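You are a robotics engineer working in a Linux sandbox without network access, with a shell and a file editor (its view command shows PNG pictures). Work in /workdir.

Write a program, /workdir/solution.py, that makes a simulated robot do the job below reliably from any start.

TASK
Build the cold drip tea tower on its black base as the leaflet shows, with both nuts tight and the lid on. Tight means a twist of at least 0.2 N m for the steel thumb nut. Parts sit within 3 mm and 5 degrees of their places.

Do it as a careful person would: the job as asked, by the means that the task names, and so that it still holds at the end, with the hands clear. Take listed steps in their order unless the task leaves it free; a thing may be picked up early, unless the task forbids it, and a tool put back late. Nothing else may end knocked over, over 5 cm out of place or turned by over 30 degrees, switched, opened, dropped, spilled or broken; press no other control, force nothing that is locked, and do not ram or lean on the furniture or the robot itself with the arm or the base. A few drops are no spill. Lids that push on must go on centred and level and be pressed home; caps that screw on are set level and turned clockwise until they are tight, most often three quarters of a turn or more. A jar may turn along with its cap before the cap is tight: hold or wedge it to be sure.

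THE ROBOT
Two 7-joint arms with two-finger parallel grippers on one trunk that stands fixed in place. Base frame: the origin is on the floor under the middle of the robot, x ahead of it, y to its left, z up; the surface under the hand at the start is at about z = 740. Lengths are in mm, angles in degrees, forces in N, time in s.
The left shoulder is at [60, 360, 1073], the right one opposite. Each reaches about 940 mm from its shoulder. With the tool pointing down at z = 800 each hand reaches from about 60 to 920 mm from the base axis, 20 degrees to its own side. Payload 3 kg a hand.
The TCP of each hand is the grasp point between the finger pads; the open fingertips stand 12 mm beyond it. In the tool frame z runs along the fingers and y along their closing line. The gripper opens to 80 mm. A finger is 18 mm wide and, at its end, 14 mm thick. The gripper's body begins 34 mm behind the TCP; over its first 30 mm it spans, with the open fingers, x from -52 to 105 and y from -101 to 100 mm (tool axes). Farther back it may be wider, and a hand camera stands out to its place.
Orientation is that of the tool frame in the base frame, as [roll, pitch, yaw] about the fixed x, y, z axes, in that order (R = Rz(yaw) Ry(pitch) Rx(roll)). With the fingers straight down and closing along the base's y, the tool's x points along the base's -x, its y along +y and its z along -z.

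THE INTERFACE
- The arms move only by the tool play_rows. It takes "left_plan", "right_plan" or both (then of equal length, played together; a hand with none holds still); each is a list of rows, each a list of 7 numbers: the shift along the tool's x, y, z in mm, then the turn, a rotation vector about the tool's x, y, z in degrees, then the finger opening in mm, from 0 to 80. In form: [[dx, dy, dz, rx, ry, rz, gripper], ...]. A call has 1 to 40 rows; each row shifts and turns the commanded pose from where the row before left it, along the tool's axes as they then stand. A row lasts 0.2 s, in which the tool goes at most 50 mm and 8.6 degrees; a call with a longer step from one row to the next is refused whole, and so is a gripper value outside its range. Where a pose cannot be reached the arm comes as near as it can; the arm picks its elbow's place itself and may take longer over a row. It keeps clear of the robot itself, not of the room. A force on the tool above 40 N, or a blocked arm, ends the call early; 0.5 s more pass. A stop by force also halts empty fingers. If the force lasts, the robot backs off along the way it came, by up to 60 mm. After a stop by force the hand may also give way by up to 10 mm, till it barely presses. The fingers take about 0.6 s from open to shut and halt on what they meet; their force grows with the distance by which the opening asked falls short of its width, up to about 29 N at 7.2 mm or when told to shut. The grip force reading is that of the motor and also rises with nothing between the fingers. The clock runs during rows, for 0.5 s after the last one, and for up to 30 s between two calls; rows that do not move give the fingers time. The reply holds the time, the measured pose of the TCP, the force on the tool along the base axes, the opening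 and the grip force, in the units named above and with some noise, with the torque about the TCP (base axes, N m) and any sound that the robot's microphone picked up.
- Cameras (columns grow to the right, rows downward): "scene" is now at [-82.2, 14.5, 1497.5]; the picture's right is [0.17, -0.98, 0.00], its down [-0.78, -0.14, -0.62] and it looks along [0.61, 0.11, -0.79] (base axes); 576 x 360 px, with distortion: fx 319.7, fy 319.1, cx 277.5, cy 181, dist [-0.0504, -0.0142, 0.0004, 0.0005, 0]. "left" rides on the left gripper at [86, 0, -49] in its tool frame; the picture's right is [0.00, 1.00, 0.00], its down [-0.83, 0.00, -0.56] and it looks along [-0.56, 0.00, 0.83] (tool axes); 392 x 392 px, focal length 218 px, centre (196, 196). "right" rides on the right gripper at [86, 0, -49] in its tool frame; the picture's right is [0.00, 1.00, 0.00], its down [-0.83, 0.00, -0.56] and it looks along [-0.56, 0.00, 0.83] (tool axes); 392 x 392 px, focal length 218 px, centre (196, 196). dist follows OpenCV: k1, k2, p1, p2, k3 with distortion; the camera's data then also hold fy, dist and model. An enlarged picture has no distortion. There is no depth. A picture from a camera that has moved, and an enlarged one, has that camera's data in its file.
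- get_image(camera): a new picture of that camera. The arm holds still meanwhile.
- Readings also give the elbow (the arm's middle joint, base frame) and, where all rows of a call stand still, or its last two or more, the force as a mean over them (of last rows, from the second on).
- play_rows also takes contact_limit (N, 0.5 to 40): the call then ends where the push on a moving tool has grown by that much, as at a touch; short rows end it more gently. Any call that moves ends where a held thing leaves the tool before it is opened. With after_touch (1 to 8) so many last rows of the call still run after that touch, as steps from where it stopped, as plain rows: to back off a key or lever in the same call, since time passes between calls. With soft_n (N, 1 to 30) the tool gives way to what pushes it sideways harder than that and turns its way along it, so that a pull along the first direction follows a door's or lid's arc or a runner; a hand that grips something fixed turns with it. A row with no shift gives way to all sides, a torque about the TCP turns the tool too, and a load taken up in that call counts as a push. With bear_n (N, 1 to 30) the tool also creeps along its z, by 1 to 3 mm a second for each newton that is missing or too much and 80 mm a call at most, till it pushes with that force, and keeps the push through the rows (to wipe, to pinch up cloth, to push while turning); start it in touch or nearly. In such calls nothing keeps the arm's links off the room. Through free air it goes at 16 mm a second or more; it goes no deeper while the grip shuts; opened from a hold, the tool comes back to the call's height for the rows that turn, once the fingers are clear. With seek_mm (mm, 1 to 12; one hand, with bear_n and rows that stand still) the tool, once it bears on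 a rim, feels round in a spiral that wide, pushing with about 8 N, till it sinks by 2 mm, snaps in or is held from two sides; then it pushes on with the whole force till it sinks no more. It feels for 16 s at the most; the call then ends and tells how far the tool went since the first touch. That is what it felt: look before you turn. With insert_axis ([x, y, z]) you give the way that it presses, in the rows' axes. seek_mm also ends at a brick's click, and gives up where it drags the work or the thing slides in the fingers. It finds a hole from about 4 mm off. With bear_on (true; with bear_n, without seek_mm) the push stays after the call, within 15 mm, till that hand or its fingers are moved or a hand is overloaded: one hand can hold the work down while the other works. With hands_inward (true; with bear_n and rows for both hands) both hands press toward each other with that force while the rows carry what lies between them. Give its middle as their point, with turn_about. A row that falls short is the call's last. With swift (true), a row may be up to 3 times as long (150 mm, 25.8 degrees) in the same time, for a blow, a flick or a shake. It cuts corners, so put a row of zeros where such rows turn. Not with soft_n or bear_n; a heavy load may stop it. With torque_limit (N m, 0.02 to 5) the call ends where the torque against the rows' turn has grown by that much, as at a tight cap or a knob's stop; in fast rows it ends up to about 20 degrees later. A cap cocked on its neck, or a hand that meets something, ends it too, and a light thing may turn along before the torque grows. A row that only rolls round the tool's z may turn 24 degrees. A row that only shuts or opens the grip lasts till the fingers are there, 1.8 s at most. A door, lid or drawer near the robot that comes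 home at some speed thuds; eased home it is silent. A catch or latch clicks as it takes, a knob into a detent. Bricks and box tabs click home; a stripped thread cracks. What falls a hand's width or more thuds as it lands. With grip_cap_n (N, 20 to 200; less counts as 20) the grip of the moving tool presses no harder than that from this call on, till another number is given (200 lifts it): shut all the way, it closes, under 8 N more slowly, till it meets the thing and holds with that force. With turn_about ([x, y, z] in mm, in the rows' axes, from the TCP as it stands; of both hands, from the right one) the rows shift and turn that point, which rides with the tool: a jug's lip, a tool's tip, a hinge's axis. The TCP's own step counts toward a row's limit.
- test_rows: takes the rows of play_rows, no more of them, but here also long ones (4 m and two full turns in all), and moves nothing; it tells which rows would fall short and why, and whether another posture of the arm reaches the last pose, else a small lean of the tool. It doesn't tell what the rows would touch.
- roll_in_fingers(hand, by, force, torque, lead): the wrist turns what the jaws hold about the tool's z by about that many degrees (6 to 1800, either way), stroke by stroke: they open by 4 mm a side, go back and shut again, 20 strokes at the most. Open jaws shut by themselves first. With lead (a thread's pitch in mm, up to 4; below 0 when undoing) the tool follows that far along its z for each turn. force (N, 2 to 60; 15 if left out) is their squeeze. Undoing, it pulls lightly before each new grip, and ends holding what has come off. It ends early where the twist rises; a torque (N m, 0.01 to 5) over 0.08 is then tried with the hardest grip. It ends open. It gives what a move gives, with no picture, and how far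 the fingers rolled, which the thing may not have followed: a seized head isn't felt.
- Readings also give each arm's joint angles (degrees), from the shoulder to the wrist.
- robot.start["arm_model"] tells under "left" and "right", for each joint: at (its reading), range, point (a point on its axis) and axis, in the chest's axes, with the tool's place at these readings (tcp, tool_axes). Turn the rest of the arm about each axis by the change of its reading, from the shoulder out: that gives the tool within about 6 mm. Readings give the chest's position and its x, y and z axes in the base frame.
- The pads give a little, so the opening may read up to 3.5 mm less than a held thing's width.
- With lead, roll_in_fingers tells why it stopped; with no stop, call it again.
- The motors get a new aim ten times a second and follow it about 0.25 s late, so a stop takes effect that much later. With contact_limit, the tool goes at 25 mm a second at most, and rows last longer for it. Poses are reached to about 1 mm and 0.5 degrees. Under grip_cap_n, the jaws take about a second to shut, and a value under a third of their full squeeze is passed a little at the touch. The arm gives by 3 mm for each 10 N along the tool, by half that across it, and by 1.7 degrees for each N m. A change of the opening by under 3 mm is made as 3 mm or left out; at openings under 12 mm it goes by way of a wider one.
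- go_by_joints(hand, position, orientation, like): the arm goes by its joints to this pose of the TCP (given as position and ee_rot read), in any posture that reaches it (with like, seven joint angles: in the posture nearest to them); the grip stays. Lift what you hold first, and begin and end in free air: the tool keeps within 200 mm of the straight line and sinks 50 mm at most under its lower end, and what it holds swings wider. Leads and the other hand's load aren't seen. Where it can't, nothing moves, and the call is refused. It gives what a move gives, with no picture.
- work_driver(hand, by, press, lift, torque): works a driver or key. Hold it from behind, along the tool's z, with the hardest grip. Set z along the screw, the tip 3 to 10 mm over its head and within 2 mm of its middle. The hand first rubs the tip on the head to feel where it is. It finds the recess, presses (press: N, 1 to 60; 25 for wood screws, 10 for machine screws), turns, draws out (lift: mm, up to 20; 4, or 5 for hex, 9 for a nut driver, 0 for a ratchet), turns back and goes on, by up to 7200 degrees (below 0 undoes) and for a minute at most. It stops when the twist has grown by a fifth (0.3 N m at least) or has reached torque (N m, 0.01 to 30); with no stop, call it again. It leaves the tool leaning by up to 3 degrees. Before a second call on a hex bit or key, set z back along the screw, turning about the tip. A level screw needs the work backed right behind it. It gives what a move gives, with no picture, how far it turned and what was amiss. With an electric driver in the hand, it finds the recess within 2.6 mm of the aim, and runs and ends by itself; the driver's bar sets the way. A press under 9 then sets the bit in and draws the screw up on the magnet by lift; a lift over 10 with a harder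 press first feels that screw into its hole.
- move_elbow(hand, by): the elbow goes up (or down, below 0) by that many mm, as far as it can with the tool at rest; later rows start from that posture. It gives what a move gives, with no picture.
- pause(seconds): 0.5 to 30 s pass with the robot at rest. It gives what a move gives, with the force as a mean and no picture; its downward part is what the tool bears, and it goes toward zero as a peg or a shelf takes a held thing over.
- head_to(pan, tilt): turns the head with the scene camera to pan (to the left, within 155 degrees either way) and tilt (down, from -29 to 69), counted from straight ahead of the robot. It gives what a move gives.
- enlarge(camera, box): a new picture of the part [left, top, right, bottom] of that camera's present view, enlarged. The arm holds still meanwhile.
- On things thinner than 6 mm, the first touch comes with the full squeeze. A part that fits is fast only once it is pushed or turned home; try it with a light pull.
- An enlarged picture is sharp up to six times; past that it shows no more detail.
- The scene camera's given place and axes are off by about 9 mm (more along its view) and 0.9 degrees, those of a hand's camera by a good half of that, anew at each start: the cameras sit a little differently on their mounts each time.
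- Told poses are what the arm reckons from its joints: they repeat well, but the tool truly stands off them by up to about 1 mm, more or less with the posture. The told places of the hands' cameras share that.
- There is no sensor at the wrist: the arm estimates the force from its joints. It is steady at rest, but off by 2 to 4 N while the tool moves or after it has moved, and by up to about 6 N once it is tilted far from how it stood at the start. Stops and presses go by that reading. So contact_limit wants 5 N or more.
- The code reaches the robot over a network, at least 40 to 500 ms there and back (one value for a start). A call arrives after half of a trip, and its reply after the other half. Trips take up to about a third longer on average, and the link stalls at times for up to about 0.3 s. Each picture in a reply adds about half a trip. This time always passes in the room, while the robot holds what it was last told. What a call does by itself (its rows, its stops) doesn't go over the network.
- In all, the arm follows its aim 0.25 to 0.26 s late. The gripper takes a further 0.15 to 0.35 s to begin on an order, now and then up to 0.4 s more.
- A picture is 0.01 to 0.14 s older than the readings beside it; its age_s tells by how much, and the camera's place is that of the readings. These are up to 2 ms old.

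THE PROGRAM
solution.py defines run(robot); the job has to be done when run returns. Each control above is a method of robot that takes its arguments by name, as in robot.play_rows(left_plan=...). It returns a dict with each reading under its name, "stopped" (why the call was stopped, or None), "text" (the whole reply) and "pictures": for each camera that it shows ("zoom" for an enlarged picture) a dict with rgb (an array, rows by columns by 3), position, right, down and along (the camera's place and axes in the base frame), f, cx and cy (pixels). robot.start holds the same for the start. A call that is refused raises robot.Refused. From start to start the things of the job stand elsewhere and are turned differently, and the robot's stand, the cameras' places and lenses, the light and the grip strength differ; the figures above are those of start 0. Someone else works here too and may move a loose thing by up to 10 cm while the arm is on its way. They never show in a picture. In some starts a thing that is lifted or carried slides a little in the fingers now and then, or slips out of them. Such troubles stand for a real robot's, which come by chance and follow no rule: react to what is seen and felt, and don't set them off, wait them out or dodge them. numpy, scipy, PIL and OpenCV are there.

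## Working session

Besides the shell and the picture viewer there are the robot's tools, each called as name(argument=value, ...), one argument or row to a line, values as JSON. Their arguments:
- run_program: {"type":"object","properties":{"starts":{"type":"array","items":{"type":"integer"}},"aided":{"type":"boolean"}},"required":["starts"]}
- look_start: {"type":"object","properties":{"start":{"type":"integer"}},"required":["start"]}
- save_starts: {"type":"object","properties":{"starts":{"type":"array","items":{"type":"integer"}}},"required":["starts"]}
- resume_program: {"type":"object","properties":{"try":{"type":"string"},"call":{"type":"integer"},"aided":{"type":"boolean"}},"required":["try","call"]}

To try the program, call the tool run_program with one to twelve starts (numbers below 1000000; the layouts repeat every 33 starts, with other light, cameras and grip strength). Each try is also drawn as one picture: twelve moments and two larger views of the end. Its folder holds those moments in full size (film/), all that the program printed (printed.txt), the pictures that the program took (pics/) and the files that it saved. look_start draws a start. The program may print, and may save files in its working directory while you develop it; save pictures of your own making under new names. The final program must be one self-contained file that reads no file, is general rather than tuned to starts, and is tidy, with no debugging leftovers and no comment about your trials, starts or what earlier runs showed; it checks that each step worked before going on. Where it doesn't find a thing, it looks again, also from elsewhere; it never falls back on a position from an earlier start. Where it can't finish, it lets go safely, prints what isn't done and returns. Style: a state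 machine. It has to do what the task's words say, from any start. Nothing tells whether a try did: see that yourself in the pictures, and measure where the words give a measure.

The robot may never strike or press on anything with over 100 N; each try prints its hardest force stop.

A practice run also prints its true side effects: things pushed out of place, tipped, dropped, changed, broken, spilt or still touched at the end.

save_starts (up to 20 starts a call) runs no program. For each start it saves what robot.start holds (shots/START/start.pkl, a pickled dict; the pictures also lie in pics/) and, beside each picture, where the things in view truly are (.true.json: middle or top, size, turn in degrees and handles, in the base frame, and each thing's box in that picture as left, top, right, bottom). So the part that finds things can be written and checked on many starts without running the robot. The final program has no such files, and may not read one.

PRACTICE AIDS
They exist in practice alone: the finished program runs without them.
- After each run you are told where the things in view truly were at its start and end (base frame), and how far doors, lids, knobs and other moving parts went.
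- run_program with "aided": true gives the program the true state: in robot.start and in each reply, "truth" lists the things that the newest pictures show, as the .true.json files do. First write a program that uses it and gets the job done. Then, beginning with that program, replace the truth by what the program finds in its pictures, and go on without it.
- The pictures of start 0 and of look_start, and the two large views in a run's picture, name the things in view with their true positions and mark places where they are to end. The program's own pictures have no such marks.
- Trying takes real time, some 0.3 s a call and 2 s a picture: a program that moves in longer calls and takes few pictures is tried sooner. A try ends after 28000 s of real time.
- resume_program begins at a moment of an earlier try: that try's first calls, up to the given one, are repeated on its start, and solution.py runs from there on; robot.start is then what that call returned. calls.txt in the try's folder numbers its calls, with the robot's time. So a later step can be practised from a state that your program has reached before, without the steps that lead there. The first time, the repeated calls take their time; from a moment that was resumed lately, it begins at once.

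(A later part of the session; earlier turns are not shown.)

```bash
cd /workdir && cat src/b_shapes.py && cat dev/hooks.py build.py
```

```text
# ---------------------------------------------------------------------------------------------
# Shapes: what the things look like and how much room they take
# ---------------------------------------------------------------------------------------------

def circle(x, radius, z, spacing):
    """Points and tangents of a level circle around (x, 0, z)."""
    count = max(12, int(2 * np.pi * radius / spacing))
    angle = (np.arange(count) + 0.5) * 2 * np.pi / count
    radial = np.stack([np.cos(angle), np.sin(angle), 0 * angle], 1)
    return radial * radius + [x, 0, z], np.cross(UP, radial)


def segment(start, end, spacing):
    start, end = np.array(start, float), np.array(end, float)
    count = max(2, int(length(end - start) / spacing))
    share = (np.arange(count)[:, None] + 0.5) / count
    return start + share * (end - start), np.tile(unit(end - start), (count, 1))


def disc(outer, z, inner=0.0, x=0.0):
    points = grid(span(outer, 1.5), span(outer, 1.5), [z])
    radius = length(points[:, :2])
    return points[(radius >= inner) & (radius <= outer)] + [x, 0, 0]


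def oblong(half_x, half_y, z, rim=None, hole=0.0):
    points = grid(span(half_x, 2.0), span(half_y, 2.0), [z])
    keep = length(points[:, :2]) >= hole
    if rim:
        keep &= (abs(points[:, 0]) > half_x - rim) | (abs(points[:, 1]) > half_y - rim)
    return points[keep]


class Shape:
    """Upright cylinders and boxes, the edges that they show, and patches of colour."""

    def __init__(self, symmetry=None, spacing=2.0, colour=None, leans=(0,), steady=0):
        self.symmetry = symmetry    # the turn about z that leaves it alike; None if it is round
        self.spacing = spacing      # of the points along its edges
        self.colour = colour        # what gives it away however it lies
        self.leans = leans          # those in which it can rest on the table
        self.steady = steady        # tipped by this much, it falls back safely
        self.edges, self.walls, self.cylinders, self.boxes, self.patches = [], [], [], [], []

    def rim(self, radius, z, x=0.0):
        self.edges.append(circle(x, radius, z, self.spacing))
        return self

    def polygon(self, corners):
        for start, end in zip(corners, np.roll(corners, 1, axis=0)):
            self.edges.append(segment(start, end, self.spacing))
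        return self

    def turned(self, profile, x=0.0, rounded=0.0):
        """Adds a body of revolution, as (radius, z) from the foot up; a rounded foot shows higher."""
        for radius, z in profile:
            self.rim(radius, max(z, rounded), x)
        for (r0, z0), (r1, z1) in zip(profile, profile[1:]):
            if z1 > z0:
                self.walls.append((x, r0, z0, r1, z1))
                steps = int(abs(r1 - r0) / 2.5) + 1
                radii, levels = np.linspace(r0, r1, steps + 1), np.linspace(z0, z1, steps + 1)
                self.cylinders += [(x, min(radii[i:i + 2]), levels[i], levels[i + 1]) for i in range(steps)]
        return self

    def cylinder(self, radius, low, high):
        self.cylinders.append((0.0, radius, low, high))
        return self

    def prism(self, radius, sides, low, high):
        angle = (np.arange(sides) + 0.5) * 2 * np.pi / sides
        for z in (low, high):
            self.polygon(np.stack([radius * np.cos(angle), radius * np.sin(angle), 0 * angle + z], 1))
        flats = radius * np.cos(np.pi / sides)
        self.walls.append((0.0, (radius + flats) / 2, low, (radius + flats) / 2, high))
        return self.cylinder(flats, low, high)

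    def box(self, low, high, edges=False):
        self.boxes.append((np.minimum(low, high).astype(float), np.maximum(low, high).astype(float)))
        if edges:
            for z in (low[2], high[2]):
                self.polygon([(low[0], low[1], z), (high[0], low[1], z), (high[0], high[1], z),
                              (low[0], high[1], z)])
        return self

    def patch(self, colour, points, weight):
        """Says that these points have a colour or, with a weight below 0, that they lack it."""
        self.patches.append((colour, points, weight))
        return self

    def resting(self, angle):
        """Its pose when it leans by the angle, with its middle over the origin and its underside at 0."""
        pose = frame(pitch=angle)
        underside = min((z * pose[2, 2] - radius * abs(pose[2, 0]) for _, radius, *ends in self.cylinders
                         for z in ends), default=0.0)
        return shifted(pose, [-pose[0, 2] * self.middle[2], 0, -underside])

    def aligned(self, pose, other):
        """The pose that looks like the given one and whose y axis is nearest to another's."""
        angle = bearing(pose[:3, :3].T @ other[:3, 1]) - 90
        return pose @ frame(yaw=angle - wrapped(angle, self.symmetry) if self.symmetry else angle)

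    def hides(self, eye, points, margin=-0.1):
        """Which of the points lie behind the shape as seen from the eye."""
        ray = eye - points
        ray[abs(ray) < 1e-6] = 1e-6
        hidden = np.zeros(len(points), bool)
        for low, high in self.boxes:
            a, b = (low - margin - points) / ray, (high + margin - points) / ray
            hidden |= np.maximum(np.minimum(a, b).max(1), 0) < np.minimum(np.maximum(a, b).min(1), 1)
        for x, radius, low, high in self.cylinders:
            a, b = (low - margin - points[:, 2]) / ray[:, 2], (high + margin - points[:, 2]) / ray[:, 2]
            first, last = np.maximum(np.minimum(a, b), 0), np.minimum(np.maximum(a, b), 1)
            offset = points[:, :2] - [x, 0]
            nearest = np.clip(-(offset * ray[:, :2]).sum(1) / (ray[:, :2] ** 2).sum(1), first, last)
            hidden |= (first < last) & (length(offset + nearest[:, None] * ray[:, :2]) < radius + margin)
        return hidden

    def outline(self, eye):
        """Points and tangents of the edges and flanks that the eye sees."""
        curves = list(self.edges)
        for x, r0, z0, r1, z1 in self.walls:
            offset = eye[:2] - [x, 0]
            cosine = (r0 + (r1 - r0) * (eye[2] - z0) / (z1 - z0)) / max(length(offset), 1e-6)
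            if abs(cosine) < 1 and z1 - z0 > 3:
                for angle in np.radians(bearing(offset)) + np.array([1, -1]) * np.arccos(cosine):
                    c, s = np.cos(angle), np.sin(angle)
                    curves.append(segment((x + r0 * c, r0 * s, z0), (x + r1 * c, r1 * s, z1), self.spacing))
        points, tangents = (np.vstack(part) for part in zip(*curves))
        seen = ~self.hides(eye, points)
        return points[seen], tangents[seen]

    def distance(self, points):
        """How far the points are from the shape; below 0 inside it."""
        best = np.full(points.shape[:-1], np.inf)
        for low, high in self.boxes:
            gap = np.maximum(low - points, points - high)
            best = np.minimum(best, length(np.maximum(gap, 0)) + np.minimum(gap.max(-1), 0))
        for x, radius, low, high in self.cylinders:
            side = np.hypot(points[..., 0] - x, points[..., 1]) - radius
            end = np.maximum(low - points[..., 2], points[..., 2] - high)
            best = np.minimum(best, np.hypot(np.maximum(side, 0), np.maximum(end, 0))
                              + np.minimum(np.maximum(side, end), 0))
        return best

    def hulls(self):
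        """The corner points of each solid."""
        return ([grid(*zip(low, high)) for low, high in self.boxes]
                + [np.vstack([circle(x, radius, z, 12.0)[0] for z in (low, high)])
                   for x, radius, low, high in self.cylinders])

    def corners(self):
        return np.vstack(self.hulls)

    def middle(self):
        return UP * self.corners[:, 2].max() / 2

    def radius(self):
        return length(self.corners - self.middle).max()

    def spins(self):
        """Turns about its own axis that leave it alike."""
        return np.array([frame(yaw=yaw) for yaw in range(0, 360, self.symmetry or 6)])

    def cloud(self):
        """Small spheres (x, y, z, radius) that stand for the shape as an obstacle."""
        spheres = []
        for low, high in self.boxes:
            axes = [np.linspace(a, b, int((b - a) / 22) + 2) for a, b in zip(low, high)]
            spheres.append(grid(axes[0], axes[1], [high[2]], [0]))
        for x, radius, low, high in self.cylinders:
            if radius < 10:
                spheres.append(grid([x], [0], np.arange(high - radius / 2, low - radius, -radius), [radius]))
            else:
                for z in np.arange(high, low, -20):
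                    rim = circle(x, radius, z, 10.0)[0]
                    spheres.append(np.column_stack([rim, np.zeros(len(rim))]))
        return np.vstack(spheres)


POST_X = 64.0
PLATE_TOP, RING_TOP, LOWER_SHOULDER, UPPER_SHOULDER, POST_TOP = 24.0, 31.5, 104.0, 196.0, 224.0
SHELF_THICKNESS = 14.0
SPIGOT, GREEN_FLOOR, GREEN_HEIGHT, BLUE_HEIGHT = 22.0, 27.0, 76.3, 92.4
LID_PLUG = 8.0


def base_shape(plate_edges):
    shape = Shape(180, 2.5).box((-90, -60, 0), (90, 60, PLATE_TOP), plate_edges)
    shape.rim(34, RING_TOP).rim(29, RING_TOP)
    for x in (-POST_X, POST_X):
        shape.turned([(9, PLATE_TOP), (9, LOWER_SHOULDER), (7, LOWER_SHOULDER), (7, UPPER_SHOULDER),
                      (4, UPPER_SHOULDER), (4, POST_TOP - 1.5), (3, POST_TOP)], x)
    around = oblong(112, 82, 12, rim=10)
    return (shape.patch("black", oblong(84, 54, PLATE_TOP, hole=38), 0.6)
            .patch("brass", disc(33, RING_TOP, 30), 0.4).patch("black", around, -0.5))


def shelf_shape(colour, middle_hole, post_hole):
    top = SHELF_THICKNESS
    shape = Shape(180, 2.5, colour).box((-82, -29, 0), (82, 29, top), edges=True).rim(middle_hole, top)
    shape.rim(post_hole, top, -POST_X).rim(post_hole, top, POST_X)
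    return (shape.patch(colour, oblong(79, 26, top, hole=middle_hole + 3), 1.0)
            .patch(colour, disc(middle_hole - 6, top), -0.25)
            .patch(colour, oblong(98, 45, top, rim=8), -0.7))


def glass_shape(colour, radius, spigot_radius, shoulder, height):
    on_spigot = np.degrees(np.arctan2(SPIGOT, radius - spigot_radius))
    shape = Shape(colour=colour, leans=(0, on_spigot, 90, 180), steady=6)
    shape.turned([(spigot_radius, 0), (spigot_radius, shoulder), (radius, shoulder), (radius, height)],
                 rounded=0.8)
    return (shape.rim(radius - 3, height).patch(colour, disc(radius - 2, shoulder + 6), 0.5)
            .patch(colour, disc(radius - 2, height - 6), 0.5).patch("table", disc(8, SPIGOT / 2), -0.5)
            .patch(colour, disc(radius + 26, 50, radius + 16), -0.4))


def flask_shape():
    shape = Shape(colour="amber", leans=(0, 90, 180), steady=12)
    shape.turned([(27.9, 0), (27.9, 46), (18, 60.4), (18, 66)], rounded=1.0).rim(15, 66)
    return (shape.patch("amber", disc(26, 2), 0.4).patch("amber", disc(26, 44), 0.4)
            .patch("amber", disc(17, 66), 0.2).patch("amber", disc(54, 30, 44), -0.5))


def sieve_shape():
    shape = Shape(spacing=1.5, colour="edge", leans=(0, 106), steady=20)
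    shape.turned([(21.9, 0), (22, 4), (3, 4), (3, 39.4), (7, 39.4), (7, 55.5), (5, 57.6)])
    return (shape.patch("steel", disc(21, 4), 0.8).patch("steel", disc(5, 58), 0.2)
            .patch("table", disc(36, 4, 27), 0.5))


def nut_shape():
    shape = Shape(30, 1.0, "edge", leans=(0, 47, 90, 180), steady=16)
    shape.turned([(8, 0), (8, 5)]).prism(13, 12, 5, 16).rim(4.3, 0).rim(4.3, 16)
    return (shape.patch("steel", disc(12, 16, 6), 0.7).patch("hole", disc(3, 16), 0.4)
            .patch("table", disc(28, 10, 20), 0.4))


def lid_shape():
    shape = Shape(spacing=1.5, colour="walnut", leans=(0, 137), steady=56)
    shape.turned([(25, 0), (25, LID_PLUG), (29.4, LID_PLUG), (29.4, 12)])
    shape.turned([(9, 14.4), (9, 29.5), (7, 32.5)]).cylinder(15, 12, 13.5)
    return (shape.patch("walnut", disc(27, 12), 1.0).patch("walnut", disc(46, 12, 36), -1.0)
            .patch("table", disc(46, 12, 36), 0.3))


def leaflet_shape():
    """A board that leans back from its front edge, and the stand behind it."""
    def front(z):
        return -96 + z * 150 / 265

    def across(z, xs):
        return grid(xs, front(z) + span(6, 3.0), [z])

    shape = Shape(360, 12.0).polygon([(-210, -96, 0), (210, -96, 0), (210, 54, 265), (-210, 54, 265)])
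    shape.box((-214, -100, -1), (214, 96, -0.5))
    for z in np.arange(1, 13) * 265 / 12:
        shape.box((-210, front(z), z - 22), (210, front(z) + (60 if z < 200 else 3), z))
    for z in (20, 95, 170, 245):
        shape.patch("paper", across(z, span(204, 3.0)), 0.25).patch("table", across(z, span(204, 3.0)), -0.25)
        shape.patch("paper", across(z, np.r_[-240:-222:3, 222:240:3]), -0.1)
    return (shape.patch("table", across(0, span(204, 3.0)) - [0, 20, 0], 0.3)
            .patch("paper", across(295, span(204, 3.0)), -0.3))


ROUGH_BASE = base_shape(plate_edges=True)
SHAPES = {
    "base": base_shape(plate_edges=False),
    "leaflet": leaflet_shape(),
    "flask": flask_shape(),
    "dark shelf": shelf_shape("walnut", 19, 8),
    "green glass": glass_shape("green", 25.95, 17.9, 22.9, GREEN_HEIGHT),
    "sieve": sieve_shape(),
    "pale shelf": shelf_shape("pale", 16, 4.75),
    "first nut": nut_shape(),
    "second nut": nut_shape(),
    "blue glass": glass_shape("blue", 28.9, 15, 23.5, BLUE_HEIGHT),
    "lid": lid_shape(),
}

HOUSING = Shape().box((-20, -103, -112), (20, 103, -34))
PALM = (Shape().box((-20, -103, -112), (20, 103, -34)).cylinder(32, -112, -90).cylinder(45, -170, -112)
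        .box((-52, -17, -110), (-28, 17, -46))      # the box opposite the camera
        .box((73, -14, -88), (110, 14, -50))        # the camera
        .box((25, -6, -100), (80, 6, -74))          # its bracket
        .box((-28, -92, -160), (28, 92, -112)))     # the handle on the wrist, on either side


@functools.lru_cache(maxsize=None)
def finger_shape(opening):
    shape = Shape()
    for side in (-1, 1):
        for half_x, inner, outer, back, front in ((9, 0, 14.5, -6, 12), (10, 6, 21, -15, -6),
                                                  (10.5, 11, 27, -34, -15)):
            shape.box((-half_x, side * (opening / 2 + inner), back),
                      (half_x, side * (opening / 2 + outer), front))
    return shape


Body = namedtuple("Body", "shape pose")


def outline_of(body, eye, others):
    """Points and tangents of the body's edges that the others do not hide from the eye."""
    points, tangents = body.shape.outline(apply(inverse(body.pose), eye))
    points, tangents = apply(body.pose, points), tangents @ body.pose[:3, :3].T
    for other in others:
        back = inverse(other.pose)
        seen = ~other.shape.hides(apply(back, eye), apply(back, points), 0.0)
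        points, tangents = points[seen], tangents[seen]
    return points, tangents


class Tower(Shape):
    """The base and the parts in it, to be measured as one."""

    def __init__(self, bodies):
        super().__init__(180)
        self.bodies = [Body(shape, inverse(bodies[0].pose) @ pose) for shape, pose in bodies]
        self.patches = SHAPES["base"].patches

    def outline(self, eye):
        curves = [outline_of(body, eye, [other for other in self.bodies if other is not body])
                  for body in self.bodies]
        return tuple(np.vstack(part) for part in zip(*curves))


def corners_of(*bodies):
    return np.vstack([apply(body.pose, body.shape.corners) for body in bodies])


def overlap(body, others):
    """How deep the body's edges reach into the others."""
    points = apply(body.pose, np.vstack([points for points, _ in body.shape.edges]))
    gaps = [other.shape.distance(apply(inverse(other.pose), points)).min() for other in others]
    return -min(gaps, default=0)


def lowest(poses, corners):
    """For each pose, the height of the lowest of the corners that ride on it."""
    return (poses[..., 2, :3] @ corners.T).min(-1) + poses[..., 2, 3]


def cloud_of(bodies):
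    clouds = [np.column_stack([apply(body.pose, body.shape.cloud[:, :3]), body.shape.cloud[:, 3]])
              for body in bodies]
    return np.vstack(clouds + [np.zeros((0, 4))])




# ============================ development hooks (not part of the final program) ================
import pickle as _pickle, time as _time, traceback as _tb, os as _os
from PIL import Image as _Image
np.set_printoptions(precision=2, suppress=True, linewidth=220)
_NAMES={'tea tower base':'base','amber tea flask':'flask','green leaf glass':'green glass','blue water glass':'blue glass','dark lower shelf':'dark shelf','pale upper shelf':'pale shelf','leaf sieve':'sieve','wooden tower lid':'lid','steel thumb nut':'nut','tea tower leaflet':'leaflet'}
class _D: last_print=None; state=''; t=0; calls=0; pics=0; builder=None; log=[]; truth=[]; n=0; last=None
_LOG=open('log.txt','w'); _print=print
def _p(*a): _print(f'[{_D.t:6.1f} c{_D.calls}]',*a,file=_LOG,flush=True)
def print(*a):
    _p('PRINT',*a)
    if a!=_D.last_print: _print(*a)
    _D.last_print=a
class _Robot:
    def __init__(s,r): s._r=r; s.start=r.start; s.Refused=r.Refused
    def __getattr__(s,k):
        f=getattr(s._r,k)
        def g(**kw):
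            try: res=f(**kw)
            except s._r.Refused as e:
                _p('REFUSED',k,e,{a:np.round(b,1) for a,b in kw.items() if a in('position','orientation','like')}); raise
            _D.calls+=1; _D.t=res.get('t',_D.t)
            if k in('get_image','enlarge'):
                _D.pics+=1
                if 'truth' in res: _D.truth=res['truth']
                return res
            _D.last=res
            side=kw.get('hand') or ('left' if 'left_plan' in kw else 'right')
            extra=[l for l in res['text'].split('\n') if l and not l.startswith(('stopped','t:','left_','right_','chest','head','left joints','right joints','truth'))]
            if k!='head_to' and (VERBOSE or extra or res['stopped']):
                rows=kw.get(side+'_plan')
                _p('   ',k if not rows else f'rows{len(rows)}',side[0],res[side+'_position'],res[side+'_ee_rot'],'F',res[side+'_wrist_force'],'M',res[side+'_moment'],'w',res[side+'_gripper_width'],'j',[int(round(j)) for j in res[side+'_joint angles']],(res['stopped'] or '').replace('the force on the tool changed by as much as was asked','TOUCH').split('; the commanded')[0],[e for e in extra if e not in _D.log] or '')
                _D.log=[e for e in extra if 'so far' in e]
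            return res
        return g
def _pose(p): return f'{p[:3,3]} yaw {bearing(p[:3,0]):.2f} lean {lean(p):.2f}'
def _overlay(view,bodies,others,tag):
    im=cv2.resize(view.rgb,None,fx=2,fy=2,interpolation=cv2.INTER_CUBIC).copy()
    for b in bodies:
        pts,_=view.outline(b,others)
        for u,v in view.project(pts)*2: cv2.circle(im,(int(u*8-4),int(v*8-4)),6,(255,0,255),-1,cv2.LINE_AA,3)
    _D.n+=1; _Image.fromarray(im).save(f'o{_D.n:03d}_{tag.replace(" ","_")}.jpg',quality=85)
def _name(shape): return next((n for n,s in SHAPES.items() if s is shape),'base' if isinstance(shape,Tower) else '?')
def _pack(v): return dict(rgb=v.rgb,told=v.told,focal=v.focal,centre=v.centre,nominal=v.nominal,mount=v.camera.mount,tints=list(v.camera.tints),tool=getattr(v,'tool',None),width=getattr(v,'width',80))
def _dump(kind,**kw):
    for k in ('views',):
        kw[k]=[_pack(v) for v in kw[k]]
    kw['places']=dict(_D.builder.scene.places); kw['built']=list(_D.builder.scene.built); kw['truth']=_D.truth
    _pickle.dump(kw,open(f'd{_D.n:03d}_{kind}.pkl','wb'))
def _true(name,pose):
    c=[t for t in _D.truth if _NAMES.get(t['name']) and _NAMES[t['name']] in name]
    if not c: return ''
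    mid=apply(pose,[0,0,SHAPES[name].corners[:,2].max()/2])
    t=min(c,key=lambda t:length(np.array(t['centre'])-mid))
    return f"| truth-est {np.array(t['centre'])-mid} yaw {t['yaw']} tilt {t.get('tilt')}"
def _wrap(owner,name,after):
    f=getattr(owner,name) if not isinstance(owner,dict) else owner[name]
    def g(*a,**k):
        r=f(*a,**k); after(r,*a,**k); return r
    if isinstance(owner,dict): owner[name]=g
    else: setattr(owner,name,g)
_G=globals()
def _a_look(r,arm,*a,**k): r.width=arm.width
_wrap(Arm,'look',_a_look)
def _a_held(r,view,load):
    n=_name(load.shape); d=r.pose@inverse(load.pose)
    _p('  held',n,f'q {r.quality:.2f} foot {r.pose[:3,3]} moved {r.pose[:3,3]-load.pose[:3,3]} turn {rotation_vector(d[:3,:3])}',_true(n,view.tool@r.pose))
    _overlay(view,[Body(load.shape,view.tool@r.pose)],[],'held_'+n); _dump('held',views=[view],name=n,prior=load.pose,fit=tuple(r))
_wrap(_G,'measure_held',_a_held)
_accept=Scene.accept
def _acc(s,name,views,fits,held=()):
    old=s.places.get(name); shape,others=s.target(name); before=dict(s.places)
    r=_accept(s,name,views,fits,held)
    if not fits: _p('  accept',name,'no fits'); return r
    best=max(fits,key=lambda f:f.quality); pose=s.places[name] if r and name not in s.built else best.pose
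    caller=__import__('sys')._getframe(1).f_code.co_name
    if caller!='confirm' or name==(_D.builder.steps[0].part if _D.builder.steps else '') or name=='base' or not r or apart(old,pose)[0]>2:
        _p('  accept',caller,name,r,'q',np.array(sorted([f.quality for f in fits])[::-1][:4]),f'col {colour_match(views,Body(shape,best.pose),[*others,*held]):.2f}',_pose(pose),'moved',pose[:3,3]-old[:3,3] if old is not None else '',_true(name,pose))
        v=(clearest(views,Body(shape,pose),others,1) or views)[0]
        _overlay(v,[Body(shape,pose)],[*others,*held],caller+'_'+name)
        if len(views)==1: _dump('measure',views=views,name=name,prior=old,fit=tuple(best),before=before,held=[(_name(o.shape),o.pose) for o in held])
    return r
Scene.accept=_acc
_adjust=Scene.adjust
def _adj(s,name,views,held):
    old=s.places[name]; r=_adjust(s,name,views,held); new=s.places[name]
    _p('  adjust',name,r,_pose(new),'moved',new[:3,3]-old[:3,3],_true(name,new)); _overlay(views[0],[s.body(name)],s.bodies(name)+held,'adjust_'+name)
    return r
Scene.adjust=_adj
def _a_table(r,s,views):
    _D.n+=1; _dump('survey',views=views)
    if 'leaflet' in s.places: _p('  leaflet',_pose(s.places['leaflet']),_true('leaflet',s.places['leaflet']))
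_wrap(Scene,'find_table',_a_table)
def _a_cal(r,camera,sightings,base): _p('  calibrate',len(sightings),_pose(r[0]),f'miss {r[1]:.2f}',camera.mount[:3,3],rotation_vector(camera.mount[:3,:3]))
_wrap(_G,'calibrate',_a_cal)
def _a_sight(r,view,*a):
    if r[0].quality<0.75: _p('  sight_base q',round(r[0].quality,2)); _overlay(view,[Body(SHAPES['base'],r[0].pose)],[],'sight')
_wrap(_G,'sight_base',_a_sight)
def _a_choose(r,pl,step):
    pick=r[0]; j,ease=pick.arm.chain.solve(pick.pose[None]); gaps=pick.arm.chain.gaps(j,pl.cloud(pick.arm,step.part),pick.grip.opening)
    _p('  choose',step.part,pick.arm.side,'direct' if r[1] else 'RELAY',f'w {pick.grip.width:.0f} tilt {180-lean(pick.pose):.0f} gap {gaps[0]:.0f} ease {ease[0]:.0f}',pick.pose[:3,3],f'part lean {lean(pl.scene.places[step.part]):.0f}')
_wrap(Planner,'choose',_a_choose)
def _where(b):
    if not b.arm.load or b.step.support not in b.scene.places: return ''
    rel=inverse(b.scene.seat(b.step))@b.arm.held.pose
    return f"foot {b.foot_height():.1f} (entry {b.step.entry} seat {b.step.seat}) off {rel[:2,3]} lean {lean(rel):.1f} yaw {wrapped(bearing(rel[:3,0]),180):.1f}"
def _a_steer(r,arm,goal,point=(0,0,0),*a,**k): _p('  steer err',apply(goal,point)-apply(arm.pose,point),rotation_vector(goal[:3,:3]@arm.pose[:3,:3].T))
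_wrap(Arm,'steer',_a_steer)
def _a_lower(r,arm,*a,**k): _p('  lower','TOUCH' if r else 'free',_where(_D.builder) if _D.state in('align','insert','settle') else '')
_wrap(Arm,'lower',_a_lower)
def _a_feel(r,arm): _p('  FEEL_IN',_where(_D.builder),arm.stopped)
_wrap(Arm,'feel_in',_a_feel)
def _a_intower(r,s,step,views):
    if r:
        p=s.places[step.part]; _p('  in tower',step.part,'off place',p[:3,3]-s.place(step),f'lean {lean(p):.1f}')
_wrap(Scene,'find_in_tower',_a_intower)
def _a_route(r,arm,goal,cloud,floor): _p('  route',arm.side,len(r),'top',round(max(p[2,3] for p,_ in r)))
if VERBOSE: _wrap(Arm,'route',_a_route)
_rng=np.random.default_rng()
if DROP and DROP[0].startswith('rand'): DROP=list(_rng.choice(['flask','dark','green','sieve','pale','first','second','blue','lid'],int(DROP[0][4:]),replace=False,p=np.array([3,1,3,3,1,2,2,3,3])/21))
def _drop(b):
    "practice: lets the part slip, as the robot's own troubles do"
    arm=b.arm; key=b.step.part.split()[0]
    if key in DROP and arm.load:
        DROP.remove(key); tilt=_rng.uniform(-DROP_TILT,DROP_TILT)
        arm.glide(shifted(arm.aim@frame(pitch=tilt),_rng.uniform(0,60)*UP),30)
        print('INJECTED DROP',key,f'tilt {tilt:.0f}')
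        w=arm.opening; row=lambda o:[0,0,0,0,0,0,o]
        b.robot.play_rows(**{arm.side+'_plan':[row(min(80,w+30))]*3}); b.robot.play_rows(**{arm.side+'_plan':[row(w)]*3})
def _a_lift(r,b):
    if r in(State.CARRY,State.SET_DOWN): _drop(b)
_wrap(Builder,'lift',_a_lift)
def _state(name):
    f=getattr(Builder,name)
    def g(b):
        _D.state=name; _p('STATE',name,b.steps[0].part if b.steps else '',f'cpu {_time.process_time():.0f} pics {_D.pics}')
        if name in('carry','insert','tighten','choose','release','recover','survey','grasp','set_down','check'): _save(b,name)
        if (name,b.steps[0].part if b.steps else '')==STOP_AT: raise SystemExit
        return f(b)
    setattr(Builder,name,g)
def _save(b,state):
    d=dict(state=state,places=b.scene.places,built=b.scene.built,table=b.scene.table,steps=[tuple(s) for s in b.steps],direct=b.direct,tight=b.tight,count=dict(b.count),disturbed=b.scene.disturbed,arm=b.arm and b.arm.side,
      pick=b.pick and (tuple(b.pick.grip),b.pick.pose,b.pick.lift),
      arms=[dict(aim=a.aim,opening=a.opening,load=a.load and (_name(a.load.shape),a.load.pose),mount=a.camera.mount,offsets=a.camera.offsets,tints=a.camera.tints) for a in b.arms])
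    _pickle.dump(d,open(f's{_D.calls:04d}_{state}.pkl','wb'))
def _restore(b,d):
    b.scene.places,b.scene.built,b.scene.table=d['places'],d['built'],d['table']
    b.steps=[s for s in STEPS if s.part in [t[0] for t in d['steps']]]; b.direct,b.tight,b.count,b.scene.disturbed=d['direct'],d['tight'],Counter(d['count']),d['disturbed']
    for a,e in zip(b.arms,d['arms']):
        a.aim,a.opening=e['aim'],e['opening']; a.load=e['load'] and Body(SHAPES[e['load'][0]],e['load'][1])
        a.camera.mount,a.camera.offsets,a.camera.tints=e['mount'],e['offsets'],e['tints']
        if a.side==d['arm']: b.arm=a
    if d['pick']: b.pick=Pick(b.arm,Grip(*d['pick'][0]),d['pick'][1],d['pick'][2],0)
    return State(d['state'])
for _s in State:
    if _s is not State.DONE: _state(_s.value)
def run(robot):
    r=_Robot(robot)
    if RESUME:
        d=_pickle.loads(RESUME); st=dict(d['start']); st.update({k:v for k,v in robot.start.items() if k!='arm_model'})
        if 'left_position' not in robot.start: st.update(r.pause(seconds=0.5))
        r.start=st
    b=_D.builder=Builder(r)
    try:
        if RESUME:
            first=_restore(b,d); b.park=lambda: first
        if 'experiment' in _G: experiment(b)
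        else: b.run()
    except SystemExit: pass
    except Exception: _tb.print_exc(file=__import__('sys').stdout)
    _p('END',f'cpu {_time.process_time():.0f} pics {_D.pics}'); _print(f'calls {_D.calls} pics {_D.pics} t {_D.t:.0f} cpu {_time.process_time():.0f}')
"""python3 build.py [final] [quiet] [stop=state:part] [resume=runs/NNN_startS/sXXXX_state.pkl] [exp=file]"""
import sys,glob,pickle,re
opt=dict((a.split('=',1)+[1])[:2] for a in sys.argv[1:])
src='\n\n'.join(open(f).read().strip('\n')+'\n' for f in sorted(glob.glob('/workdir/src/*.py')))
if 'final' not in opt:
    res=None
    if 'resume' in opt:
        d=pickle.load(open(opt['resume'],'rb')); n=int(re.search(r'start(\d+)',opt['resume']).group(1))
        s=pickle.load(open(f'/workdir/shots/{n%33}/start.pkl','rb')); s.pop('pictures'); d['start']=s; res=pickle.dumps(d)
    src+=f"\nVERBOSE={'quiet' not in opt}\nSTOP_AT={tuple(opt['stop'].replace('+',' ').split(':')) if 'stop' in opt else None}\nRESUME={res!r}\n"
    src+=f"DROP={opt['drop'].split(',') if 'drop' in opt else []}\nDROP_TILT={opt.get('tilt',20)}\n"
    src+=open('/workdir/dev/hooks.py').read()
    if 'exp' in opt: src+=open(opt['exp']).read()
open('/workdir/solution.py','w').write(src); compile(src,'solution.py','exec'); print(len(src.split('\n')),'lines')
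```

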